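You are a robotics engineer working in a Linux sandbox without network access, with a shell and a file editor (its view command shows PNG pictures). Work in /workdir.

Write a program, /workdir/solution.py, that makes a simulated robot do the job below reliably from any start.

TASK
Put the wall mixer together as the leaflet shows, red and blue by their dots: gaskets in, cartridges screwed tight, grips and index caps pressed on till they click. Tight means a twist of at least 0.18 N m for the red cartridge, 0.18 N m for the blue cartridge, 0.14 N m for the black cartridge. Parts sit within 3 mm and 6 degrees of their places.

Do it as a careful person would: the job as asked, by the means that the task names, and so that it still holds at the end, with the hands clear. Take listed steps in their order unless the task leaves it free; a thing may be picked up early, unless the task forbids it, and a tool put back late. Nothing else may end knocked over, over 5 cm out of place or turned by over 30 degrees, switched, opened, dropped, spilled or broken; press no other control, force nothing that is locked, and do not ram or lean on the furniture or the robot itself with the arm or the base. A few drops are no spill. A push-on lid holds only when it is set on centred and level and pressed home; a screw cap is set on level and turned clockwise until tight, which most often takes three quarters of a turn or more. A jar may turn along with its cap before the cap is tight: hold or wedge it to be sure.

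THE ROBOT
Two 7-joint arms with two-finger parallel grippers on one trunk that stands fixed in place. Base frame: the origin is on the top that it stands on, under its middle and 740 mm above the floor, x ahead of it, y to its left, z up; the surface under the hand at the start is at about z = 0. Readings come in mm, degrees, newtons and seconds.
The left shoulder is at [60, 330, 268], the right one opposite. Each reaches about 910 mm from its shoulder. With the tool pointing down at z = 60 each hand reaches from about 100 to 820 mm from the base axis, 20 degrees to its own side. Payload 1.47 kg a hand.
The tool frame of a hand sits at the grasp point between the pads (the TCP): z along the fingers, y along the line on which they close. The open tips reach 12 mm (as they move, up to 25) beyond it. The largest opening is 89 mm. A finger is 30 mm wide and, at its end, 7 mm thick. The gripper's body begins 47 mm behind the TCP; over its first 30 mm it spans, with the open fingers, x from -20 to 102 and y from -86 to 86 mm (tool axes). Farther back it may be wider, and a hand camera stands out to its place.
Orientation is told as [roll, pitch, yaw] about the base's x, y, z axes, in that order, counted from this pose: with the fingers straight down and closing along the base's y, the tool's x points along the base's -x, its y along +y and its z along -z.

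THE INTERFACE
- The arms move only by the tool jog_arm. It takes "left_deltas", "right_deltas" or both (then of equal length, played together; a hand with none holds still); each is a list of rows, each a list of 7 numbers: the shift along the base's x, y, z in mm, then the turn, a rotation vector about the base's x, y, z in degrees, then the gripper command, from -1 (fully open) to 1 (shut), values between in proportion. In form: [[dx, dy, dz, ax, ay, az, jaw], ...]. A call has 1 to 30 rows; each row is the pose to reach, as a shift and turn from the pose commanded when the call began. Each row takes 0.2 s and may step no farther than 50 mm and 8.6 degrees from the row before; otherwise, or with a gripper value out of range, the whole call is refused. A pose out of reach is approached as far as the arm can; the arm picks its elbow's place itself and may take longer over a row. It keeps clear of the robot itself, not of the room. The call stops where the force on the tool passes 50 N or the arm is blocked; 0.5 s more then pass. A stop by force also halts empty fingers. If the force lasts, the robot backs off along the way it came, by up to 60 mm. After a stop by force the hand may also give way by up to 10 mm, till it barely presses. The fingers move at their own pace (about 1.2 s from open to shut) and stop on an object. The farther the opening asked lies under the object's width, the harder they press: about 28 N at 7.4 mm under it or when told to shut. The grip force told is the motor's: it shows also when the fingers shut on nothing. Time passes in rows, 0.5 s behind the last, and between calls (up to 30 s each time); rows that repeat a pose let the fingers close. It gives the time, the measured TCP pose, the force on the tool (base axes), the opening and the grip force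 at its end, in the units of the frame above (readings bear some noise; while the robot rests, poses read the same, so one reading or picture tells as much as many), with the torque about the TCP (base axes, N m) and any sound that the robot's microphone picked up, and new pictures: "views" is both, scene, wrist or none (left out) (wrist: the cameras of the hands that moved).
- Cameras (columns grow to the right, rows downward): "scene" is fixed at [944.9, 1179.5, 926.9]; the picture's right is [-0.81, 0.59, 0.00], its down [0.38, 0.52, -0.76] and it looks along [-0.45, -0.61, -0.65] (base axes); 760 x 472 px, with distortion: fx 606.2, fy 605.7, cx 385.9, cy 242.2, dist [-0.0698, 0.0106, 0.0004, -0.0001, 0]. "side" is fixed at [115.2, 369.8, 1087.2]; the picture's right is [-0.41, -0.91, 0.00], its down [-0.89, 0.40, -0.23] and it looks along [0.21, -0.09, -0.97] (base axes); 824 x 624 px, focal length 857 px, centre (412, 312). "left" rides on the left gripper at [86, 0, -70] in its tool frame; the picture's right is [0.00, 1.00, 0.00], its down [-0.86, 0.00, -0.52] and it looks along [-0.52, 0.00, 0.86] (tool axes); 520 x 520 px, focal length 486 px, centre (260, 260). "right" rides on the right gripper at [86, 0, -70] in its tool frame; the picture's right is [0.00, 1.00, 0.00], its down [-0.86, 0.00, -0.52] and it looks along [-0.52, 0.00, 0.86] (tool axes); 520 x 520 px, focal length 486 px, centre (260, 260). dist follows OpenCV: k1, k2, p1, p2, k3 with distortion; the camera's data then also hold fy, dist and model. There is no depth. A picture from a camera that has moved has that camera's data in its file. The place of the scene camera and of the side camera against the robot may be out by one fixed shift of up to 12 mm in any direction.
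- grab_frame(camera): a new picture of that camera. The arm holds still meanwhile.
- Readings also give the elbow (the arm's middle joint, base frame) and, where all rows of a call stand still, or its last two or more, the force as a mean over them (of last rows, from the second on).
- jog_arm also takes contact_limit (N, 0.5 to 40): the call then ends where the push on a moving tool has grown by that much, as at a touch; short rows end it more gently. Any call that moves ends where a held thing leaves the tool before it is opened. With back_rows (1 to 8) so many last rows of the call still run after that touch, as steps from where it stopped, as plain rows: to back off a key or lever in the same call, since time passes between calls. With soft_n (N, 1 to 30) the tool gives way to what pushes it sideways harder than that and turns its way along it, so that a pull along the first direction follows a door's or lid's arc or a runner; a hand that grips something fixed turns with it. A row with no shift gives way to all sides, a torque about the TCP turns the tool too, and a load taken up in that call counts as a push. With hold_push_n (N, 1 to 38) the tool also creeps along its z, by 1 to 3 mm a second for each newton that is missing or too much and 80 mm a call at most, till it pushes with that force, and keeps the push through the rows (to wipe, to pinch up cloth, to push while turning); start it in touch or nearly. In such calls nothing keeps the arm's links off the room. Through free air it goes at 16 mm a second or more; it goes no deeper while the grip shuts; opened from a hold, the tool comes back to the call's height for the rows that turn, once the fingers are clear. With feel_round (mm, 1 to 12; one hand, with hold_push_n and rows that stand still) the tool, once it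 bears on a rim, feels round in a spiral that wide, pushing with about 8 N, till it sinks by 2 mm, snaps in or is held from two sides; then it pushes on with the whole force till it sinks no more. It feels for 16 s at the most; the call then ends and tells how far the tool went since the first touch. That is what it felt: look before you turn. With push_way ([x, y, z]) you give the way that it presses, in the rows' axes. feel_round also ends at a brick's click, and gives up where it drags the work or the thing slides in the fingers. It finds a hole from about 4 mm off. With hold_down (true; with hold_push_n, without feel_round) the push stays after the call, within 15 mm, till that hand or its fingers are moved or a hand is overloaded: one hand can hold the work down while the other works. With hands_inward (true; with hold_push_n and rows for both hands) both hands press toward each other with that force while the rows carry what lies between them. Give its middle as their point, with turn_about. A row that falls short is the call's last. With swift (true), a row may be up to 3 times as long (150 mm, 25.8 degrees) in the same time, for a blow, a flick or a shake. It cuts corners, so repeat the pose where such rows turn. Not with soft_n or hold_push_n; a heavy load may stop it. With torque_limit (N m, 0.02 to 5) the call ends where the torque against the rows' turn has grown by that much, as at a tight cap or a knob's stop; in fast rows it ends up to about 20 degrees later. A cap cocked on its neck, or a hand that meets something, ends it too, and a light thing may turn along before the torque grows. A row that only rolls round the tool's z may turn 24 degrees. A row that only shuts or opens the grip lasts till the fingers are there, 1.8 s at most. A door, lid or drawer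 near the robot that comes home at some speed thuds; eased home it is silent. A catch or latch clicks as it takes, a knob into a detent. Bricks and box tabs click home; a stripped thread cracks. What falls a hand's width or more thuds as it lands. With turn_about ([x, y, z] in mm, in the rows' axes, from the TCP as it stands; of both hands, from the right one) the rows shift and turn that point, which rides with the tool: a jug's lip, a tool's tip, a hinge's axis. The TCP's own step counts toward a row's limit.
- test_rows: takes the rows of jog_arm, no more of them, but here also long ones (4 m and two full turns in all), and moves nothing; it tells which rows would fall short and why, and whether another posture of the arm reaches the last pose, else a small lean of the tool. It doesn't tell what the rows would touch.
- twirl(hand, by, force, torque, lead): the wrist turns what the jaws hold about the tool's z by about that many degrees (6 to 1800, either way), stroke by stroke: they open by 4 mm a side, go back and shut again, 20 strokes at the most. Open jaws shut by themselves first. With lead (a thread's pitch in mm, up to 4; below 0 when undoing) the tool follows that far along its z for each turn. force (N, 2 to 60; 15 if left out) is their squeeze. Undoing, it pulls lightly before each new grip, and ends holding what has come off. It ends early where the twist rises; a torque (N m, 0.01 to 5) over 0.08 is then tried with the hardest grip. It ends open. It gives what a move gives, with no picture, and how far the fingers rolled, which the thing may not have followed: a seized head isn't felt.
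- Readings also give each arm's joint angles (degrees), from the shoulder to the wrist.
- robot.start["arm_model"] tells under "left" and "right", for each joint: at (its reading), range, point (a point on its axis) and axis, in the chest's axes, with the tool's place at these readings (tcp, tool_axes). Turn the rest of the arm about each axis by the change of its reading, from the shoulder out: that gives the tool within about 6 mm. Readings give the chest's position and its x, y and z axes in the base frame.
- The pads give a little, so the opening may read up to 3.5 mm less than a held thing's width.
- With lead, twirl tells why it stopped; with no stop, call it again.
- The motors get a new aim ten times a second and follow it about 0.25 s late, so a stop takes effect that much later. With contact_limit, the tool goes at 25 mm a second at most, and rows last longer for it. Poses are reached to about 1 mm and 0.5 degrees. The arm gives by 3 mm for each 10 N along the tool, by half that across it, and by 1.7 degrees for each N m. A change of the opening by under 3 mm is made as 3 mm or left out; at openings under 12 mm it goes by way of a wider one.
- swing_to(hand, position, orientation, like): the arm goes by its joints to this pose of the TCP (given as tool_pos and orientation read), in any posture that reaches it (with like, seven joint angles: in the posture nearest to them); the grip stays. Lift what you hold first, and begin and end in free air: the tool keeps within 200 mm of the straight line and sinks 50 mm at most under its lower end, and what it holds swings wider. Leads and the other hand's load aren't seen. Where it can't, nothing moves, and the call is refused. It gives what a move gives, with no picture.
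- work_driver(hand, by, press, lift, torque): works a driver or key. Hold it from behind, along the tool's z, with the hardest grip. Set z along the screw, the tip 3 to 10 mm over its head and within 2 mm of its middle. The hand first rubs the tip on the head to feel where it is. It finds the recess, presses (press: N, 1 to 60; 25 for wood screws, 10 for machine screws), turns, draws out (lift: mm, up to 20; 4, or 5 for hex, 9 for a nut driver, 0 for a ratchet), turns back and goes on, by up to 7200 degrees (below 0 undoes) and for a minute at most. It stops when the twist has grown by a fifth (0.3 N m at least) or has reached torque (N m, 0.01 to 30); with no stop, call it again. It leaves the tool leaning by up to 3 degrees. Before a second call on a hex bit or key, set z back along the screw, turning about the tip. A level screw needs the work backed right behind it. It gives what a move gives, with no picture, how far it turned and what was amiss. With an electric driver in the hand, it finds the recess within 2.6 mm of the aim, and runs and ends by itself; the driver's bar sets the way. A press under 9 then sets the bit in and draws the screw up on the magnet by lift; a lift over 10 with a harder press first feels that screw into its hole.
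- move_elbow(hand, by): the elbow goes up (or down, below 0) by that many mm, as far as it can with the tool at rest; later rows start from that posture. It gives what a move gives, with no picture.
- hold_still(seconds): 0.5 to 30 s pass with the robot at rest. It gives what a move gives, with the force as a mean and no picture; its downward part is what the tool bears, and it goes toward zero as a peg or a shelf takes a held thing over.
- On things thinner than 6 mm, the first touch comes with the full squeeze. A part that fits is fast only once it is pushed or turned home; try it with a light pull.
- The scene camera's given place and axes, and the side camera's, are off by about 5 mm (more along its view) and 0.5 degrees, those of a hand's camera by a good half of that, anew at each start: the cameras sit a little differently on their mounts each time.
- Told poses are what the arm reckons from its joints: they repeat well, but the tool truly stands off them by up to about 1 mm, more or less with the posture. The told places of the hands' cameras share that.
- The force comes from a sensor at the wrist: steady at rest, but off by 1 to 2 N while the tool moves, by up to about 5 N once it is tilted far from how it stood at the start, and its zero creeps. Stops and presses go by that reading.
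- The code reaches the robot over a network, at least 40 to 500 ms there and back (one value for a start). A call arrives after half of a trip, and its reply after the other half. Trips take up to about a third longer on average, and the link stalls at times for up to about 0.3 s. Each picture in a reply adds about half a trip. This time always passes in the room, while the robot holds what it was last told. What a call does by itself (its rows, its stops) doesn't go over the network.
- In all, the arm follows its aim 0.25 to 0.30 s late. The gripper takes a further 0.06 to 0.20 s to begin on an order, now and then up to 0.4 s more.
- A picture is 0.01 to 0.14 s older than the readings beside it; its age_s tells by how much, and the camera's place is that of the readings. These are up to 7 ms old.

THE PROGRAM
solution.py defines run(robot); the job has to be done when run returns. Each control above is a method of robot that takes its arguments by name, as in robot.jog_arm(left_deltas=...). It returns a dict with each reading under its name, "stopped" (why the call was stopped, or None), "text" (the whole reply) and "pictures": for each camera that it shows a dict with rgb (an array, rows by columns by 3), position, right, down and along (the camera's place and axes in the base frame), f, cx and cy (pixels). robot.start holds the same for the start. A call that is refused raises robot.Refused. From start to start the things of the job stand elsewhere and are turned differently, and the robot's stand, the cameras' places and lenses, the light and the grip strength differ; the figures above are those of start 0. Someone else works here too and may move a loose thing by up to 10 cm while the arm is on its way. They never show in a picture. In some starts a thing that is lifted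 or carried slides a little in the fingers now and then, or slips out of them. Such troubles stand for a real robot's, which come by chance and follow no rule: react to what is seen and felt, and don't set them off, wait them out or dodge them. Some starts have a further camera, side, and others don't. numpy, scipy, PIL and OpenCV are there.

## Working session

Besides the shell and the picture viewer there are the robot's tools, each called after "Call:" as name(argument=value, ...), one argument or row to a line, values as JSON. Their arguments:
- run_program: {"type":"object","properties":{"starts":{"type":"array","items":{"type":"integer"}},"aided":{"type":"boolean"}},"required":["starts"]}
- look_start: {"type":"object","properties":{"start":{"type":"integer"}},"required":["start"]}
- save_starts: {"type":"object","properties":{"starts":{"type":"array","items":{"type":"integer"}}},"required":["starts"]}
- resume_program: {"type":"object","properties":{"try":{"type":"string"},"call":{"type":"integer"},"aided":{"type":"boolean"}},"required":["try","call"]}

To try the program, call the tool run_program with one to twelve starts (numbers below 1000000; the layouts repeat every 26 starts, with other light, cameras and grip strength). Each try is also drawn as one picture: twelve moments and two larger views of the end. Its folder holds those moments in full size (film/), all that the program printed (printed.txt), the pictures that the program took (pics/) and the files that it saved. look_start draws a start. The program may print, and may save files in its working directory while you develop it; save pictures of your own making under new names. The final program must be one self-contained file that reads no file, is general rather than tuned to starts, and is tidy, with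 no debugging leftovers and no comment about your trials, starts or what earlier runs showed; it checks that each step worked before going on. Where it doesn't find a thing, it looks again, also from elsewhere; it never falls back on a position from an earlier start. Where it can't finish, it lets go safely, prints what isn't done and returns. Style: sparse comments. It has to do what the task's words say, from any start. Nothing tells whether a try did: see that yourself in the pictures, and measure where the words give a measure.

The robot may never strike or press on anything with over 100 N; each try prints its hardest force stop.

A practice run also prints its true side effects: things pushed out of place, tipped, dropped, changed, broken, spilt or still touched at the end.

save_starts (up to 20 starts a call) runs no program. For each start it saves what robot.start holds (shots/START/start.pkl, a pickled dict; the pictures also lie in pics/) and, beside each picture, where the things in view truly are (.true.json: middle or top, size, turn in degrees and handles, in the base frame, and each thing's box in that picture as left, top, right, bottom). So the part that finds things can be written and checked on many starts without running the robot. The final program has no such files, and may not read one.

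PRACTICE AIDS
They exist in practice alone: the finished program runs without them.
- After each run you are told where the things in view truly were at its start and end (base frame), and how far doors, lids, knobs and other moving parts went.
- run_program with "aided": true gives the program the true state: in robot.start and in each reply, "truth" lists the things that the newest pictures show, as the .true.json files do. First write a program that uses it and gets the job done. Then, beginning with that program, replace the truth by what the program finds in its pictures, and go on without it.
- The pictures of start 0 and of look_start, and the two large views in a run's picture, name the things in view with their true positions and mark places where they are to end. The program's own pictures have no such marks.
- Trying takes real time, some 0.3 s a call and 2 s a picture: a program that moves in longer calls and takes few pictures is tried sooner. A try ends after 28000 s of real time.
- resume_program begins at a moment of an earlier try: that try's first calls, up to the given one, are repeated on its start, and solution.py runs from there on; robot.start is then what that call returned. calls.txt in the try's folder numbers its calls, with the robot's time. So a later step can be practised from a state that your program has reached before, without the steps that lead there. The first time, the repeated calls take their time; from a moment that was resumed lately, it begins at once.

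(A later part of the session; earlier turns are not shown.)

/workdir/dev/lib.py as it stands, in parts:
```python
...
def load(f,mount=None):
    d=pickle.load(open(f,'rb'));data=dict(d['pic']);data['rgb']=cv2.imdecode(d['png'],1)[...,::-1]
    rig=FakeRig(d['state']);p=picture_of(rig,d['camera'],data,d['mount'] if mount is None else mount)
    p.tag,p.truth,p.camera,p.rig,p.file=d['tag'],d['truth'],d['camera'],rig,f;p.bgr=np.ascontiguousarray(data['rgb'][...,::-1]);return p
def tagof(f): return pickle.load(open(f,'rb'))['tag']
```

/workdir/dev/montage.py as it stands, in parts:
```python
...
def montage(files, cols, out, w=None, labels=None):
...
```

```bash
cd /workdir && ls && ls src dev runs && wc -l src/*.py && cat src/a_head.py src/b_arm.py src/c_space.py
```

```text
dev
pics
py
runs
shots
solution.py
src
start0
tmp
dev:
crop.py
e1.py
e10.py
e11.py
e12.py
e13.py
e2.py
e3.py
e4.py
e5.py
e6.py
e7.py
e8.py
e9.py
hook.py
layout.py
lib.py
montage.py
vis0.py
xlib.py

runs:
002_start0
003_start0
004_start0
005_start0
006_start0
007_start0
008_start0
009_start0
009_start4
010_start4
011_start0
012_start0
013_start0
014_start0
015_start0
016_start2
017_start1
018_start26
018_start35
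019_start35
020_start27
020_start28
020_start29
020_start30
020_start31
020_start32
020_start33
020_start35
020_start36
020_start38
020_start39
020_start40
021_start35

src:
a_head.py
b_arm.py
c_space.py
d_motion.py
e_picture.py
f_mixer.py
g_look.py
   68 src/a_head.py
  101 src/b_arm.py
   45 src/c_space.py
  234 src/d_motion.py
   94 src/e_picture.py
   47 src/f_mixer.py
   39 src/g_look.py
  628 total
"""Assembles the wall mixer: gaskets, cartridges, sleeves, grips and index caps."""
import collections
import itertools

import cv2
import numpy as np
from scipy.ndimage import maximum_filter
from scipy.optimize import least_squares
from scipy.spatial.transform import Rotation

X, Y, Z = np.eye(3)
DOWN = np.diag([-1.0, 1.0, -1.0])
HANDS = ("left", "right")
OPEN = 89.0


class Failed(Exception):
    """A step did not work out."""


# Geometry

def norm(v):
    return np.linalg.norm(v, axis=-1)


def unit(v):
    return v / np.maximum(norm(v), 1e-9)[..., None]


def turn(axis, degrees):
    return Rotation.from_rotvec(np.multiply.outer(degrees, axis), degrees=True).as_matrix()


def rotvec(R):
    return Rotation.from_matrix(R).as_rotvec(degrees=True)


def heading(v):
    return np.degrees(np.arctan2(v[..., 1], v[..., 0]))


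def wrap(degrees, period=360.0):
    return (degrees + period / 2) % period - period / 2


def at_height(p, z):
    return np.array([p[0], p[1], z], float)


def pointing(yaw, tilt=0.0):
    """Tool axes with the camera looking towards yaw; a positive tilt lifts the camera."""
    return turn(Z, yaw) @ turn(Y, tilt) @ DOWN


def frame_along(axis):
    side = unit(np.cross(axis, X if abs(axis[0]) < 0.8 else Y))
    return np.stack([np.cross(side, axis), side, axis], 1)


def grid(*axes):
    return np.stack(np.meshgrid(*axes, indexing="ij"), -1).reshape(-1, len(axes)).astype(float)


def tip(width):
    """How far the fingertips reach beyond the TCP at this opening."""
    return np.sqrt(55.0 ** 2 - (width / 2 - 9.0) ** 2) - 30.04


# Arms and free space

def beads(a, b, radius, n):
    return np.c_[np.linspace(a, b, n), np.broadcast_to(radius, n)]


# Balls (x, y, z, radius) round each link of the upright right arm, measured from its shoulder.
LINK_BALLS = [
    np.vstack([beads([0, 0, -225], [0, 0, -60], 49, 5)]),
    np.vstack([beads([0, 0, 0], [0, 40, 0], 51, 2)]),
    np.vstack([beads([0, 72, 0], [0, 72, 120], 49, 4), beads([0, 0, 135], [0, 0, 190], 48, 2), [[0, 36, 130, 47]]]),
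    np.vstack([beads([10, 0, 235], [52, 0, 293], 47, 3), [[52, -40, 293, 47]]]),
    np.vstack([beads([52, -66, 293], [-22, -60, 380], 46, 4), beads([-25, 0, 390], [-25, 0, 450], 45, 2)]),
    np.vstack([beads([-25, 0, 490], [-25, -25, 520], 40, 2), beads([-25, -52, 550], [-25, -52, 635], 36, 3)]),
    np.vstack([beads([-25, 0, 635], [-105, 0, 615], 44, 3), beads([-101, 0, 660], [-101, 0, 700], 41, 2),
               [[-62, 0, 670, 40]]]),
]
BODY_BALLS = np.vstack([
    beads([0, -10, -130], [0, 10, -130], 38, 2), beads([0, -22, -92], [0, 22, -92], 31, 3),
    beads([0, -29, -64], [0, 29, -64], 25, 3), beads([-39, 0, -106], [-39, 0, -94], 21, 2),
    beads([45, 0, -113], [65, 0, -101], 10, 2), beads([0, 48, -162], [0, -48, -162], 13, 2),
    [[87, 0, -85, 21], [0, 0, -160, 39]]])


def finger_balls(width):
    y, z = width / 2, tip(width)
    finger = np.vstack([
        beads([-11.5, y + 3.5, z - 3.5], [11.5, y + 3.5, z - 3.5], 3.6, 4),
        beads([-10, y + 5, z - 15], [10, y + 5, z - 15], [5, 8, 5], 3),
        beads([-10, y + 5, z - 28], [10, y + 5, z - 28], [5, 8, 5], 3),
        [[0, y + 9, z - 44, 14], [0, y + 23, z - 57, 11], [0, 1.34 * y + 34, 1.65 * z - 89, 11]]])
    return np.vstack([finger, finger * [1, -1, 1, 1]])


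def hand_balls(width):
    """Balls round the gripper, in the tool frame."""
    return np.vstack([BODY_BALLS, finger_balls(width)])


class Arm:
    """Kinematics of one arm, worked out for many postures at a time."""

    def __init__(self, model, chest, chest_axes):
        self.points = np.array(model["point"]) @ chest_axes + chest
        self.axes = unit(np.array(model["axis"]) @ chest_axes)
        self.low, self.high = np.array(model["range"]).T
        self.shoulder = self.points[0].copy()
        self.tcp = np.array(model["tcp"]) @ chest_axes + chest
        self.tool_axes = (np.array(model["tool_axes"]) @ chest_axes).T
        for i, angle in enumerate(model["at"]):
            R, p = turn(self.axes[i], -angle), self.points[i]
            self.points[i + 1:] = (self.points[i + 1:] - p) @ R.T + p
            self.axes[i + 1:] = self.axes[i + 1:] @ R.T
            self.tcp, self.tool_axes = R @ (self.tcp - p) + p, R @ self.tool_axes
        self.sense = np.sign(self.axes[0, 2])

    def links(self, Q):
        R, t = np.tile(np.eye(3), (len(Q), 1, 1)), np.zeros((len(Q), 3))
        frames = [(R, t)]
        for q, axis, point in zip(np.radians(Q).T[..., None, None], self.axes, self.points):
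            K = np.cross(np.eye(3), axis)
            turned = R @ (np.eye(3) + np.sin(q) * K + (1 - np.cos(q)) * (K @ K))
            R, t = turned, t + (R - turned) @ point
            frames.append((R, t))
        return frames

    def tool(self, frames):
        R, t = frames[-1]
        return R @ self.tcp + t, R @ self.tool_axes

    def solve(self, P, R, Q, rounds=25):
        """Postures near Q that put the tool at P, R, and which of them get there."""
        Q = np.array(Q, float)
        for _ in range(rounds):
            frames = self.links(Q)
            p, r = self.tool(frames)
            miss = np.c_[(P - p) / 300, np.radians(rotvec(R @ r.transpose(0, 2, 1)))]
            if norm(miss).max() < 1e-3:
                break
            axes = np.stack([f[0] @ a for f, a in zip(frames, self.axes)], 1)
            points = np.stack([f[0] @ c + f[1] for f, c in zip(frames, self.points)], 1)
            J = np.concatenate([np.cross(axes, p[:, None] - points) / 300, axes], 2)
            eased = J * np.clip(np.minimum(Q - self.low, self.high - Q) / 25 - 0.22, 0.02, 1)[..., None]
            step = eased @ np.linalg.solve(J.transpose(0, 2, 1) @ eased + 1e-3 * np.eye(6), miss[..., None])
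            step = np.degrees(step[..., 0])
            step /= np.maximum(1, np.abs(step).max(1, keepdims=True) / 20)
            Q = np.clip(Q + step, self.low + 6, self.high - 6)
        return Q, norm(miss) < 4e-3

    def balls(self, Q, hand):
        """Centres, radii and link numbers of the balls round the arm; the hand counts as link 7."""
        frames = self.links(Q)
        p, r = self.tool(frames)
        centres = [(b[:, :3] * [1, self.sense, 1] + self.shoulder) @ R.transpose(0, 2, 1) + t[:, None]
                   for b, (R, t) in zip(LINK_BALLS, frames)]
        centres.append(hand[:, :3] @ r.transpose(0, 2, 1) + p[:, None])
        groups = LINK_BALLS + [hand]
        return (np.concatenate(centres, 1), np.concatenate([b[:, 3] for b in groups]),
                np.repeat(np.arange(8), [len(b) for b in groups]))


def box(centre, R, size, margin):
    return np.asarray(centre, float), R, np.asarray(size) / 2, 0.0, margin


def cylinder(foot, axis, radius, height, margin):
    return foot + axis * height / 2, frame_along(axis), Z * height / 2, radius, margin


def distance_to(solid, points):
    centre, R, half, radius, margin = solid
    q = np.abs((points - centre) @ R) - half
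    side = np.hypot(np.maximum(q[..., 0], 0), np.maximum(q[..., 1], 0)) - radius
    inside = np.minimum(np.maximum(side, q[..., 2]), 0)
    return np.hypot(np.maximum(side, 0), np.maximum(q[..., 2], 0)) + inside - margin


class Space:
    """What the arms keep clear of: solids by name, a floor and a fence along the table's edges."""

    def __init__(self):
        self.solids = {"pole": [box([-55, 0, 60], np.eye(3), [215, 96, 120], 8),
                                cylinder(np.array([-15.0, 0, 90]), unit(Z - X / 4), 40, 900, 15)]}
        self.floor = 0.0
        self.fence = np.zeros((0, 3)), np.zeros(0)

    def distance(self, points, skip=()):
        """Distance to the nearest solid."""
        flat = points.reshape(-1, 3)
        low, high = flat.min(0), flat.max(0)
        nearest = np.full(len(flat), 200.0)
        for name, solids in self.solids.items():
            for solid in solids if name not in skip else ():
                extent = norm(solid[2]) + solid[3] + 80
                if norm(np.clip(solid[0], low, high) - solid[0]) < extent:
                    near = np.flatnonzero(flat[:, 2] < solid[0][2] + extent)
                    nearest[near] = np.minimum(nearest[near], distance_to(solid, flat[near]))
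        return nearest.reshape(points.shape[:-1])

    def gaps(self, centres, radii, skip=()):
        """Free room round each ball."""
        normals, offsets = self.fence
        fence = (offsets - centres @ normals.T).min(-1, initial=200.0)
        return np.minimum(np.minimum(self.distance(centres, skip), fence), centres[..., 2] - self.floor) - radii
```

```bash
cd /workdir && cat src/d_motion.py
```

```text
# Motion

Stance = collections.namedtuple("Stance", "hand q p R index cost")
# Starting postures for the search: elbow up, with the wrist plain, sideways or folded over.
SEEDS = np.array([[0, 15, 0, 120, 0, 45, 0], [90, -40, -70, 160, -80, 35, 20], [-90, -40, 70, 160, 80, 35, -20],
                  [-70, -20, 55, 150, -155, -40, 165], [70, -20, -55, 150, 155, -40, -165]], float)


def opposite(hand):
    return HANDS[hand == HANDS[0]]


def padded(shape, by):
    return shape + [0, 0, 0, by]


def ball_gap(a, a_radii, b, b_radii):
    squares = (a * a).sum(-1)[:, :, None] + (b * b).sum(-1)[:, None] - 2 * a @ b.transpose(0, 2, 1)
    return (np.sqrt(np.maximum(squares, 0)) - a_radii[:, None] - b_radii).min((1, 2))


def strain(arm, Q):
    """How awkward each posture is."""
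    limits = np.maximum(25 - np.minimum(Q - arm.low, arm.high - Q), 0).sum(1)
    return (0.4 * limits + 0.1 * np.abs(Q[:, 2]) + 0.05 * np.abs(Q[:, 4]) + 0.5 * np.maximum(12 - np.abs(Q[:, 5]), 0)
            + 0.5 * np.maximum(50 - Q[:, 3], 0))


class Rig:
    """The robot with its newest readings and commanded poses; plans and makes moves."""

    def __init__(self, robot):
        self.robot, self.now, self.space = robot, dict(robot.start), Space()
        chest = np.array(self.now["chest position"]), np.array(self.now["chest axes"])
        self.arms = {hand: Arm(self.now["arm_model"][hand], *chest) for hand in HANDS}
        self.aim = {hand: self.pose(hand) for hand in HANDS}
        self.opening = {hand: self.width(hand) for hand in HANDS}
        self.load = {hand: np.zeros((0, 4)) for hand in HANDS}
        self.rest = {}

    def pose(self, hand):
        R = Rotation.from_euler("xyz", self.now[hand + "_orientation"], degrees=True).as_matrix()
        return np.array(self.now[hand + "_tool_pos"], float), R @ DOWN

    def joints(self, hand):
        return np.array(self.now[hand + "_joint angles"], float)

    def width(self, hand):
        return self.now[hand + "_grip_width"]

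    def squeeze(self, hand):
        return self.now[hand + "_gripper_force"]

    def shape(self, hand):
        return np.vstack([hand_balls(self.width(hand)), self.load[hand]])

    def call(self, control, **arguments):
        reply = getattr(self.robot, control)(**arguments)
        self.now.update(reply)
        return reply

    def clearance(self, hand, Q, shape, skip=(), parked=True):
        """Least free room round the arm in each posture; the other arm counts as parked if it can be."""
        centres, radii, link = self.arms[hand].balls(Q, shape)
        moving, outer = link >= 3, np.r_[np.zeros(np.sum(link < 7), bool), shape[:, 2] > -120]
        gaps = self.space.gaps(centres[:, moving], (radii + 12 * (link < 6))[moving], skip).min(1)
        for near, far, slack in ((link >= 6, link <= 3, 12), (link == 7, link == 4, 12), (link == 5, link <= 2, 8),
                                 (outer, link == 5, 8)):
            gaps = np.minimum(gaps, ball_gap(centres[:, near], radii[near], centres[:, far], radii[far]) - slack)
        other = opposite(hand)
        q = self.rest[other].q if parked and other in self.rest else self.joints(other)
        theirs, sizes, _ = self.arms[other].balls(q[None], self.shape(other))
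        return np.minimum(gaps, ball_gap(centres[:, moving], radii[moving], theirs, sizes) - 20)

    def postures(self, hand, P, R, cost, shape, skip=(), ends=(), count=60):
        """Free postures for the best of the tool poses P, R, cheapest first.

        Each of ends holds further places, one for each pose, that a straight move has to reach.
        """
        arm, stages = self.arms[hand], [P, *ends]
        room = np.min([self.space.gaps(shape[:, :3] @ R.transpose(0, 2, 1) + p[:, None], shape[:, 3], skip).min(1)
                       for p in stages], 0)
        reach = np.max([norm(p - 247 * R[:, :, 2] - arm.shoulder) for p in stages], 0)
        cost = cost + 1.5 * np.maximum(8 - room, 0)
        order = [i for i in np.argsort(cost) if room[i] > 0 and reach[i] < 725]
        for first in range(0, len(order), count):
            index = np.repeat(order[first:first + count], len(SEEDS))
            Q, good = self.seeds(arm, P[index], R[index]), True
            price = cost[index]
            for k, p in reversed(list(enumerate(stages))):
                before = Q
                Q, reached = arm.solve(p[index], R[index], Q, 40 if k == len(ends) else 12)
                good = good & reached & ((k == len(ends)) | (np.abs(Q - before).max(1) < 50))
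                index, Q, price, good = index[good], Q[good], price[good], good[good]
                if not len(Q):
                    break
                gaps = self.clearance(hand, Q, shape, skip)
                good = (gaps > 0) & (Q[:, 3] > 32)
                price = price + (strain(arm, Q) + 0.5 * np.maximum(15 - gaps, 0)) / len(stages)
            price = price + 0.04 * np.abs(Q - self.joints(hand)).max(1)
            found = [Stance(hand, Q[j], P[index[j]], R[index[j]], index[j], price[j]) for j in np.argsort(price) if good[j]]
            yield from found

    @staticmethod
    def seeds(arm, P, R):
        Q = np.tile(SEEDS, (len(P) // len(SEEDS), 1))
        bearing = heading(P - 247 * R[:, :, 2] - arm.shoulder)
        Q[:, 0] += bearing
        Q[:, 6] = wrap(Q[:, 6] + bearing - heading(R[:, :, 1]) - 90)
        Q[:, 0::2] *= arm.sense
        return np.clip(Q, arm.low + 6, arm.high - 6)

    def passable(self, hand, a, b, skip):
        arm = self.arms[hand]
        Q = np.linspace(a, b, int(np.abs(b - a).max() / 2.5) + 3)
        p, _ = arm.tool(arm.links(Q))
        gaps = self.clearance(hand, Q, self.shape(hand), skip, parked=False)
        need = np.minimum(0.12 * np.minimum(norm(p - p[0]), norm(p - p[-1])), 15)
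        return bool((gaps >= need + np.linspace(min(gaps[0], 0), 0, len(Q)) - 1).all())

    def above(self, hand, q):
        """Postures that lead from q into the open."""
        arm = self.arms[hand]
        (p,), (R,) = arm.tool(arm.links(q[None]))
        out = at_height(p - arm.shoulder, 0)
        inward = unit(out) * (np.clip(norm(out), 300, 520) - norm(out))
        P = np.array([p + 90 * Z + inward / 3, at_height(p + inward, max(p[2], 370))])
        Q, good = arm.solve(P, R, np.tile(q, (2, 1)))
        return list(Q[good])

    def route(self, hand, goal, skip):
        """Postures to pass through on a free way to the goal."""
        start, arm = self.joints(hand), self.arms[hand]
        middle = (start + goal) / 2
        tucked = [np.r_[j1, j2, 0, j4, middle[4], j6, middle[6]] for j1 in (middle[0], start[0], goal[0])
                  for j2, j4, j6 in ((-20, 105, 90), (-10, 75, 60), (10, 80, 90))]
        nodes = [start, goal] + self.above(hand, start) + self.above(hand, goal)
        nodes += list(np.clip(tucked, arm.low + 6, arm.high - 6))
        free = {}
        for hops in range(4):
            ways = [(0, *via, 1) for via in itertools.permutations(range(2, len(nodes)), hops)]
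            for way in sorted(ways, key=lambda w: norm(np.diff([nodes[i] for i in w], axis=0)).sum()):
                for a, b in zip(way, way[1:]):
                    if (a, b) not in free:
                        free[a, b] = free[b, a] = self.passable(hand, nodes[a], nodes[b], skip) and (
                            b == 1 or self.clearance(hand, nodes[b][None], self.shape(hand), skip, False)[0] > 5)
                    if not free[a, b]:
                        break
                else:
                    return [nodes[i] for i in way[1:]]
        return None

    def travel(self, stance, skip=()):
        way = self.route(stance.hand, stance.q, skip)
        for q in way or ():
            self.swing(stance.hand, q, (stance.p, stance.R) if q is way[-1] else None)
        return way is not None

    def go_first(self, stances, skip=()):
        """Takes a hand to the first stance that it can get to, once the other arm has made room."""
        for stance in itertools.islice(stances, 6):
            self.park(opposite(stance.hand))
            if self.travel(stance, skip):
                return stance
        return None

    def park(self, hand):
        rest = self.rest.get(hand)
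        if rest and np.abs(self.joints(hand) - rest.q).max() > 3 and self.travel(rest):
            self.rest[hand] = rest._replace(q=self.joints(hand))

    def choose_rest(self, hand, busy):
        """Picks a folded stance for this arm that keeps it far from the busy points."""
        arm, options = self.arms[hand], grid(np.arange(-120, 121, 20), [200, 300], [460, 560])
        P = turn(Z, options[:, 0]) @ X * options[:, 1:2] + at_height(arm.shoulder, 0) + options[:, 2:] * Z
        stances = self.postures(hand, P, pointing(options[:, 0] + 180), np.zeros(len(P)), padded(hand_balls(OPEN), 30))

        def nuisance(stance):
            (centres,), _, link = arm.balls(stance.q[None], BODY_BALLS)
            return stance.cost - 0.2 * norm(centres[link >= 3, None] - busy).min()

        self.rest.pop(hand, None)
        for stance in sorted(stances, key=nuisance)[:8]:
            if self.route(hand, stance.q, ()):
                self.rest[hand] = stance
                break

    def fence_in(self, points, mixer=None):
        """Keeps the arms over the table, since walls may stand round it; the side before the spout is open."""
        yaws = np.arange(0, 90, 0.5) if mixer is None else mixer.yaw + np.arange(-15, 15, 0.5)
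        R = min(turn(Z, yaws), key=lambda r: np.prod(np.ptp(points @ r, axis=0)[:2]))
        normals = np.array([Y, X, -X, -Y])[:4 if mixer is None else 3] @ R.T
        shoulders = np.array([arm.shoulder for arm in self.arms.values()])
        self.space.fence = normals, np.maximum((points @ normals.T).max(0) - 25, (shoulders @ normals.T).max(0) + 200)

    def swing(self, hand, q, pose=None, splits=2):
        arm, start = self.arms[hand], self.joints(hand)
        p, R = pose or [v[0] for v in arm.tool(arm.links(q[None]))]
        orientation = Rotation.from_matrix(R @ DOWN).as_euler("xyz", degrees=True)
        try:
            reply = self.call("swing_to", hand=hand, position=p.tolist(), orientation=orientation.tolist(), like=q.tolist())
        except self.robot.Refused as refusal:
            if not splits:
                raise Failed(f"the arm cannot get there ({refusal})")
            self.swing(hand, (start + q) / 2, None, splits - 1)
            return self.swing(hand, q, pose, splits - 1)
        self.arrive(hand, reply, p, R)
        if reply["stopped"]:
            raise Failed(reply["stopped"])

    def arrive(self, hand, reply, p, R):
        here = self.pose(hand)
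        self.aim[hand] = here if reply["stopped"] or norm(here[0] - p) > 5 else (p, R)

    def jog(self, hand, p=None, R=None, step=40.0, rows=1, **options):
        """Moves the tool along a straight line."""
        p0, R0 = self.aim[hand]
        p, R = p0 if p is None else p, R0 if R is None else R
        change = np.r_[p - p0, rotvec(R @ R0.T)]
        rows = int(min(30, max(rows, np.ceil(norm(change[:3]) / step), np.ceil(norm(change[3:]) / 7))))
        jaw = float(np.clip(1 - 2 * self.opening[hand] / OPEN, -1, 1))
        deltas = [(change * (i + 1) / rows).tolist() + [jaw] for i in range(rows)]
        reply = self.call("jog_arm", **{hand + "_deltas": deltas}, **options)
        self.arrive(hand, reply, p, R)
        if "on the row's line" in (reply["stopped"] or ""):
            way = unit(p - p0)
            self.aim[hand] = p0 + way * ((self.pose(hand)[0] - p0) @ way), R
        return reply

    def jaws(self, hand, opening):
        self.opening[hand] = opening
        return self.jog(hand)
```

```bash
cd /workdir && cat src/e_picture.py src/f_mixer.py src/g_look.py; cat dev/lib.py dev/hook.py dev/e11.py; cat py
```

```text
# Pictures

class Picture:
    """A picture with its camera's geometry; colours are told as log ratios to the table's colour."""

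    def __init__(self, data, mount=np.zeros(6)):
        self.told = (np.array(data["position"], float),
                     Rotation.from_matrix(np.array([data["right"], data["down"], data["along"]]).T).as_matrix())
        self.focal = np.array([data["f"], data.get("fy", data["f"])])
        self.middle = np.array([data["cx"], data["cy"]]) - 0.5
        self.k1, self.k2 = data.get("dist", (0, 0))[:2]
        self.remount(mount)
        self.rgb = np.asarray(data["rgb"], np.float32)
        self.shown = np.ones(self.rgb.shape[:2], np.uint8)
        r, g, b = np.log(cv2.GaussianBlur(self.rgb, (0, 0), 0.8) + 4).transpose(2, 0, 1)
        tone = np.dstack([r - g, g - b, (r + g + b) / 3])
        sample, brown = tone[::4, ::4].reshape(-1, 3), np.array([0.28, 0.34, 4.3])
        for span in (0.15, 0.1, 0.08, 0.06, 0.06):
            near = (np.abs(sample - brown) < [span, 1.3 * span, 0.6]).all(1)
            if near.sum() > 200:
                brown = np.median(sample[near], 0)
        self.brown, self.tone = brown, tone - brown.astype(np.float32)

    def remount(self, mount):
        p, R = self.told
        self.p, self.R = p + R @ mount[:3], R @ Rotation.from_rotvec(mount[3:], degrees=True).as_matrix()
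        return self

    def stretch(self, n):
        r2 = np.minimum((n * n).sum(-1, keepdims=True), 2)
        return 1 + self.k1 * r2 + self.k2 * r2 * r2

    def project(self, points):
        q = (points - self.p) @ self.R
        n = q[..., :2] / np.maximum(q[..., 2:], 1)
        return n * self.stretch(n) * self.focal + self.middle

    def rays(self, pixels):
        n = bent = (pixels - self.middle) / self.focal
        for _ in range(4):
            n = bent / self.stretch(n)
        return unit(np.concatenate([n, np.ones(n.shape[:-1] + (1,))], -1) @ self.R.T)

    def on_level(self, pixels, z):
        rays = self.rays(pixels)
        return self.p + rays * (z - self.p[2]) / np.minimum(rays[..., 2:], -1e-3)

    def scale(self, point):
        """Pixels to the millimetre at this point."""
        return self.focal[0] / np.maximum((point - self.p) @ self.R[:, 2], 1)

    def read(self, image, points, outside=0.0):
        """The image's values where these points show."""
        u, v = np.moveaxis(np.rint(self.project(points)).astype(int), -1, 0)
        rows, columns = self.shown.shape
        i, j = np.clip(v, 0, rows - 1), np.clip(u, 0, columns - 1)
        return np.where((i == v) & (j == u) & (self.shown[i, j] > 0), image[i, j], outside)

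    def hide(self, corners):
        cv2.fillConvexPoly(self.shown, cv2.convexHull(np.int32(self.project(corners))), 0)

    def table(self):
        u, v, light = cv2.GaussianBlur(self.tone, (0, 0), 1.2).transpose(2, 0, 1)
        return (np.abs(u) < 0.09) & (np.abs(v - 1.3 * u) < 0.09) & (np.abs(light + 0.15) < 0.6) & (self.shown > 0)

    def table_points(self):
        """Points on the rim of the table's surface as far as it shows."""
        mask = cv2.morphologyEx(np.uint8(cv2.blur(np.float32(self.table()), (7, 7)) > 0.7), cv2.MORPH_OPEN, np.ones((9, 9)))
        rims = [c[:, 0] for c in cv2.findContours(mask, cv2.RETR_EXTERNAL, cv2.CHAIN_APPROX_SIMPLE)[0]
                if cv2.contourArea(c) > 1500]
        patches = [self.on_level(rim, 0) for rim in rims]
        return np.vstack([np.zeros((0, 3))] + [p for p in patches if norm(p - [300, 0, 0]).min() < 700])

    def blobs(self, mask, least=6):
        count, _, stats, middles = cv2.connectedComponentsWithStats(np.uint8(mask) & self.shown)
        return [(middles[i], stats[i, 4]) for i in range(1, count) if stats[i, 4] >= least]


def picture_of(rig, camera, data, mount=np.zeros(6)):
    """Makes a Picture and blanks out the robot in it."""
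    picture = Picture(data, mount)
    sphere = unit(grid([-1, 0, 1], [-1, 0, 1], [-1, 0, 1]))
    for hand in HANDS:
        width, (p, R) = rig.width(hand), rig.pose(hand)
        (centres,), radii, link = rig.arms[hand].balls(rig.joints(hand)[None], hand_balls(width))
        for centre, radius, own in zip(centres, radii + 9, (link >= 6) & (hand == camera)):
            if not own and (centre - picture.p) @ picture.R[:, 2] > radius + 10:
                picture.hide(centre + radius * sphere)
        for side in (-1, 1) if hand == camera else ():
            picture.hide(grid([-17, 17], side * (width / 2 + np.array([-1.5, 9])), tip(width) + np.array([-50, 2])) @ R.T + p)
            picture.hide(grid([-10, 10], side * (width / 2 + np.array([0, 16])), tip(width) + np.array([-50, -9])) @ R.T + p)
    return picture


# The mixer

PLATE_TOP = 15.0
DOTS = np.array([[-78, -43.5, PLATE_TOP], [78, -43.5, PLATE_TOP]])
SCREWS = grid([-128, 128], [-51.5, 51.5], [PLATE_TOP])
SEAT_X = {"red": -78.0, "black": 0.0, "blue": 78.0}


class Mixer:
    """The mixer's plate: x runs from the red dot to the blue one, and the spout points along -y."""

    def __init__(self, x, y, yaw):
        self.p, self.yaw, self.R = np.array([x, y, 0.0]), yaw, turn(Z, yaw)

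    def at(self, points):
        return np.asarray(points, float) @ self.R.T + self.p

    def seat(self, colour, z):
        return self.at([SEAT_X[colour], 8.5, z])

    def solids(self):
        boxes = [([0, 0, 7.5], [278, 125, 15]), ([0, 8.5, 51], [212, 52, 74]), ([0, -26, 72], [26, 164, 48])]
        return [box(self.at(c), self.R, size, 2) for c, size in boxes] + [
            cylinder(self.seat(colour, 0), Z, r, h, 2) for colour in SEAT_X for r, h in ((17, 96), (33, 32))]


def find_mixer(picture):
    """The plate by its red and blue dot, or None."""
    u, v, light = picture.tone.transpose(2, 0, 1)
    dots = []
    for mask in (u > 0.35, v < -0.5):
        spots = [(picture.on_level(pixel, PLATE_TOP), area) for pixel, area in picture.blobs(mask)]
        dots.append([p for p, area in spots if 70 < area / picture.scale(p) ** 2 < 400])
    white = np.float32((u < -0.1) & (v > -0.4) & (light > 0.1))
    front = grid([-115, -100, -56, -40, 40, 56, 100, 115], [-56, -45, -34], [PLATE_TOP])
    beyond = grid([-110, -80, -50, 50, 80, 110], [-85], [PLATE_TOP])
    best, found = 0.45, None
    for red, blue in itertools.product(*dots):
        if abs(norm(blue - red) - 156) < 9:
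            yaw = heading(blue - red)
            mixer = Mixer(*((red + blue) / 2 - turn(Z, yaw) @ DOTS.mean(0))[:2], yaw)
            score = picture.read(white, mixer.at(front), 0.5).mean() - picture.read(white, mixer.at(beyond), 0.3).mean()
            if score > best:
                best, found = score, mixer
    return found


# Looking round

class Eyes:
    """Aims the hand cameras and keeps what is known of their mounts."""

    def __init__(self, rig):
        self.rig, self.mount = rig, {hand: np.zeros(6) for hand in HANDS}
        p, R = rig.pose(HANDS[0])
        place, axes = Picture(rig.now["pictures"][HANDS[0]]).told
        self.place, self.along = (place - p) @ R, axes[:, 2] @ R

    def snap(self, camera):
        data = self.rig.robot.grab_frame(camera=camera)["pictures"][camera]
        return picture_of(self.rig, camera, data, self.mount.get(camera, np.zeros(6)))

    def in_sight(self, stance, point, skip):
        line = np.linspace(point, stance.p + stance.R @ self.place, 14)[2:-4]
        (centres,), radii, link = self.rig.arms[stance.hand].balls(stance.q[None], BODY_BALLS)
        columns = [np.c_[b[:, :3] + arm.shoulder, b[:, 3]] for arm in self.rig.arms.values() for b in LINK_BALLS[:2]]
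        balls = np.vstack([np.c_[centres, radii][link < 6], *columns])
        return (ball_gap(line[None], np.full(len(line), 15), balls[None, :, :3], balls[:, 3])[0] > 0
                and self.rig.space.distance(line, skip).min() > 0)

    def look(self, hands, point, distance, tilt=0, yaw=None, skip=()):
        """Takes a picture of the point from about this distance, tilt and side."""
        rig = self.rig
        options = grid(np.arange(0, 360, 20), [-30, -15, 0, 15, 31, 45, 60], distance * np.array([1, 1.3]))
        R = pointing(options[:, 0], options[:, 1])
        P = point - R @ self.place - R @ self.along * options[:, 2:]
        cost = 0.5 * np.abs(options[:, 1] - tilt) + 40 * (options[:, 2] / distance - 1)
        if yaw is not None:
            cost = cost + 0.5 * np.abs(wrap(options[:, 0] - yaw))
        for hand in hands:
            stances = (s for s in rig.postures(hand, P, R, cost, padded(rig.shape(hand), 12)) if self.in_sight(s, point, skip))
            if rig.go_first(stances):
                return self.snap(hand)
        return None

import glob,pickle,sys,time,json,os
from montage import montage
for _f in sorted(glob.glob('/workdir/src/*.py')): exec(compile(open(_f).read(),_f,'exec'))
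np.set_printoptions(precision=2,suppress=True,linewidth=170)
class Fake:
    class Refused(Exception): pass
    def __init__(s,n): s.start=pickle.load(open(f'/workdir/shots/{n}/start.pkl','rb'))
class FakeRig(Rig):
    def __init__(s,state):
        s.now=state;s.space=Space()
        if not hasattr(FakeRig,'A'): FakeRig.A=Rig(Fake(0)).arms
        s.arms=FakeRig.A
def load(f,mount=None):
    d=pickle.load(open(f,'rb'));data=dict(d['pic']);data['rgb']=cv2.imdecode(d['png'],1)[...,::-1]
    rig=FakeRig(d['state']);p=picture_of(rig,d['camera'],data,d['mount'] if mount is None else mount)
    p.tag,p.truth,p.camera,p.rig,p.file=d['tag'],d['truth'],d['camera'],rig,f;p.bgr=np.ascontiguousarray(data['rgb'][...,::-1]);return p
def tagof(f): return pickle.load(open(f,'rb'))['tag']

import pickle,time
LOG={'n':0,'tag':'','truth':{}, 'last':[]}
_picture_of=picture_of
def picture_of(rig,camera,data,mount=np.zeros(6)):
    d={k:v for k,v in data.items() if k!='rgb'}
    pickle.dump({'pic':d,'png':cv2.imencode('.png',data['rgb'][...,::-1])[1],'camera':camera,'mount':mount,'tag':LOG['tag'],'truth':LOG['last'],'state':{k:v for k,v in rig.now.items() if k not in('pictures','truth','text')}},open(f"x_{LOG['n']:03d}.pkl",'wb'));LOG['n']+=1
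    return _picture_of(rig,camera,data,mount)
class Spy:
    def __init__(s,r): s.r=r;s.start=r.start;s.Refused=r.Refused;LOG['last']=r.start.get('truth',[])
    def __getattr__(s,name):
        f=getattr(s.r,name)
        def g(**k):
            try: r=f(**k)
            except s.Refused as e: print('   !! REFUSED',name,str(e)[:300],{a:np.round(b).tolist() for a,b in k.items() if a in('position','like')});raise
            if name=='grab_frame': LOG['last']=r.get('truth',[]);print('   pic',LOG['n'],LOG['tag']);return r
            h=k.get('hand') or ('left' if 'left_deltas' in k else 'right')
            extra=[l[:170] for l in r['text'].split('\n') if not l.startswith(('left_','right_','chest','time_s','stops so far')) and 'joints allow' not in l]
            if name=='test_rows': print('   test',extra);return r
            o={a:b for a,b in k.items() if a not in('hand','position','orientation','like') and 'deltas' not in a}
            dq=f" dq {np.abs(np.array(k['like'])-r[h+'_joint angles']).max():.0f}" if 'like' in k else ''
            print(f"   {r['time_s']:.0f} {name[:5]} {h[0]}",r[h+'_tool_pos'],np.round(r[h+'_orientation']).astype(int).tolist(),'q',np.round(r[h+'_joint angles']).astype(int).tolist(),dq,'F',r[h+'_ft_force'],'w',r[h+'_grip_width'],r[h+'_gripper_force'],o or '',extra or '')
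            return r
        return g
def run(robot):
    robot=Spy(robot);rig=Rig(robot);eyes=Eyes(rig);T={}
    def note():
        for t in LOG['last']:
            if not any(u['name']==t['name'] and norm(np.array(u['centre'])-t['centre'])<20 for u in T.values()): T[len(T)]=t
    note()
    pics={c:picture_of(rig,c,d) for c,d in rig.now['pictures'].items()}
    pts=pics['scene'].table_points();rig.fence_in(pts)
    for h in HANDS: rig.jog(h,at_height(rig.aim[h][0],420))
    rig.space.floor=280
    guess=pics['scene'].on_level(pics['scene'].middle,0)
    main=min(HANDS,key=lambda h:norm(rig.arms[h].shoulder-guess));other=opposite(main)
    rig.choose_rest(other,np.array([guess+350*Z,rig.arms[main].shoulder]))
    LOG['tag']='first';m=None
    for off in([100,0,0],[200,0,0],[150,100,0],[150,-100,0]):
        p=eyes.look([main],guess+off,520,31)
        if p: note();m=find_mixer(p)
        if m: break
    print('MIXER',m.p,m.yaw);rig.fence_in(pts,m);rig.space.solids['mixer']=m.solids()
    rig.choose_rest(other,np.vstack([m.at(grid([-450,-225,0,225,450],[-200,100],[350])),rig.arms[main].shoulder+200*Z]))
    LOG['tag']='survey'
    for s in([-330,-130],[-330,110],[-110,170],[110,170],[310,110],[310,-130],[100,-150],[-100,-150]):
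        p=eyes.look([main],m.at([*s,0]),520,31)
        if p: note();pts=np.vstack([pts,p.table_points()])
        else: print('NOVIEW',s)
    for k,t in T.items():
        c=np.array(t['centre']);R=turn(Z,t['yaw'])
        if 'leaf' in t['name']: rig.space.solids[k]=[box(at_height(c,0)+R@[0,-21,132],R@turn(X,60.5),[420,304,6],12),box(at_height(c,0)+R@[0,45,90],R,[420,100,180],12)]
        elif t['tilt']>45: rig.space.solids[k]=[box(c,R,[56,30,30],3)]
        else: rig.space.solids[k]=[box(c,R,t['size'],3)]
    rig.space.floor=0
    LOG['tag']='cal'
    for s,d,y in(([-95,-20],210,0),([-95,-20],210,90),([0,0],330,90),([95,-20],210,90),([95,-20],210,180),([0,0],330,270)):
        if not eyes.look([main],m.at([*s,15]),d,0,m.yaw+y,skip=['mixer']): print('NOVIEW',s)
    for k,t in sorted(T.items(),key=lambda kt:((np.array(kt[1]['centre'])-m.p)@m.R)[0]):
        if any(n in t['name'] for n in('leaf','elbow','block')): continue
        LOG['tag']=t['name']
        if not eyes.look([main],np.array(t['centre']),170,0,skip=[k]): print('NOVIEW',t);continue
        if 'cartridge' in t['name'] or k%3==0: eyes.look([main],np.array(t['centre']),170,20,heading(rig.pose(main)[1][:,1]),skip=[k])
    print('cpu',time.process_time());print(' '*2500+'.')
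#!/bin/bash
cd /workdir; PYTHONPATH=/workdir/dev:/workdir:$PYTHONPATH exec python3 "$@"
```

```bash
cd /workdir && cat dev/montage.py && cat > tmp/m1.py <<'EOF'
from lib import *
d=sys.argv[1]
fs=sorted(glob.glob(d+'/x_*.pkl'))
print([(i,tagof(f)) for i,f in enumerate(fs)])
p=load(fs[5]);print(p.truth[:3])
EOF
./py tmp/m1.py runs/020_start27; ls runs/020_start27 | head -80
```

```text
import sys, cv2, numpy as np
def montage(files, cols, out, w=None, labels=None):
    ims=[cv2.imread(f) if isinstance(f,str) else f for f in files]
    if w: ims=[cv2.resize(i,(w,int(i.shape[0]*w/i.shape[1])),interpolation=cv2.INTER_AREA if w<i.shape[1] else cv2.INTER_CUBIC) for i in ims]
    H=max(i.shape[0] for i in ims); W=max(i.shape[1] for i in ims)
    rows=(len(ims)+cols-1)//cols
    o=np.zeros((rows*H,cols*W,3),np.uint8)
    for k,i in enumerate(ims):
        o[k//cols*H:k//cols*H+i.shape[0],k%cols*W:k%cols*W+i.shape[1]]=i
        lab=labels[k] if labels else (files[k][-28:] if isinstance(files[k],str) else '')
        cv2.putText(o,lab,(k%cols*W+3,k//cols*H+14),0,0.45,(0,255,255),1)
    cv2.imwrite(out,o)
if __name__=='__main__':
    montage(sys.argv[4:],int(sys.argv[2]),sys.argv[1],int(sys.argv[3]) or None)
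[(0, ''), (1, ''), (2, ''), (3, ''), (4, 'first'), (5, 'survey'), (6, 'survey'), (7, 'survey'), (8, 'survey'), (9, 'survey'), (10, 'survey'), (11, 'survey'), (12, 'survey'), (13, 'cal'), (14, 'cal'), (15, 'cal'), (16, 'cal'), (17, 'cal'), (18, 'cal'), (19, 'red index cap'), (20, 'blue index cap'), (21, 'fibre gasket'), (22, 'fibre gasket'), (23, 'black cartridge'), (24, 'black cartridge'), (25, 'fibre gasket'), (26, 'blue cartridge'), (27, 'blue cartridge'), (28, 'red cartridge'), (29, 'red cartridge'), (30, 'chrome sleeve'), (31, 'blue banded grip'), (32, 'blue banded grip'), (33, 'chrome sleeve'), (34, 'chrome sleeve'), (35, 'chrome sleeve'), (36, 'black diverter grip'), (37, 'black diverter grip'), (38, 'red banded grip'), (39, 'red banded grip')]
[{'name': 'fibre gasket', 'centre': [212.0, -53.0, 20.0], 'size': [32.0, 31.0, 4.0], 'yaw': -90.0, 'tilt': 0, 'foot_top_z': [18.0, 22.0]}, {'name': 'chrome sleeve', 'centre': [156.0, -327.0, 16.0], 'size': [41.0, 40.0, 31.0], 'yaw': 150.0, 'tilt': 0, 'foot_top_z': [0.0, 31.0]}, {'name': 'fibre gasket', 'centre': [212.0, -123.0, 20.0], 'size': [32.0, 31.0, 4.0], 'yaw': -90.0, 'tilt': 0, 'foot_top_z': [18.0, 22.0]}]
calls.txt
film
film.png
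pics
printed.txt
solution.py
x_000.pkl
x_001.pkl
x_002.pkl
x_003.pkl
x_004.pkl
x_005.pkl
x_006.pkl
x_007.pkl
x_008.pkl
x_009.pkl
x_010.pkl
x_011.pkl
x_012.pkl
x_013.pkl
x_014.pkl
x_015.pkl
x_016.pkl
x_017.pkl
x_018.pkl
x_019.pkl
x_020.pkl
x_021.pkl
x_022.pkl
x_023.pkl
x_024.pkl
x_025.pkl
x_026.pkl
x_027.pkl
x_028.pkl
x_029.pkl
x_030.pkl
x_031.pkl
x_032.pkl
x_033.pkl
x_034.pkl
x_035.pkl
x_036.pkl
x_037.pkl
x_038.pkl
x_039.pkl
```

View /workdir/start0/pics/000_scene.png

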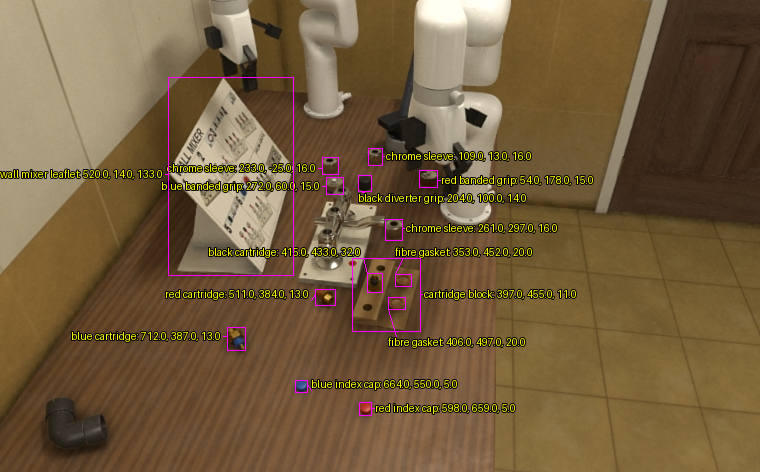

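```bash
cd /workdir && cat > dev/mont.py <<'EOF'
from lib import *
d=sys.argv[1];a,b=int(sys.argv[2]),int(sys.argv[3]);cols=int(sys.argv[4]);w=int(sys.argv[5])
fs=sorted(glob.glob(d+'/x_*.pkl'))[a:b]
D=[pickle.load(open(f,'rb')) for f in fs]
montage([cv2.imdecode(x['png'],1) for x in D],cols,'/workdir/tmp/m.png',w,[f[-7:-4]+' '+str(x['tag']) for f,x in zip(fs,D)])
EOF
./py dev/mont.py runs/020_start27 4 16 4 400
```

```text
(no output)
```

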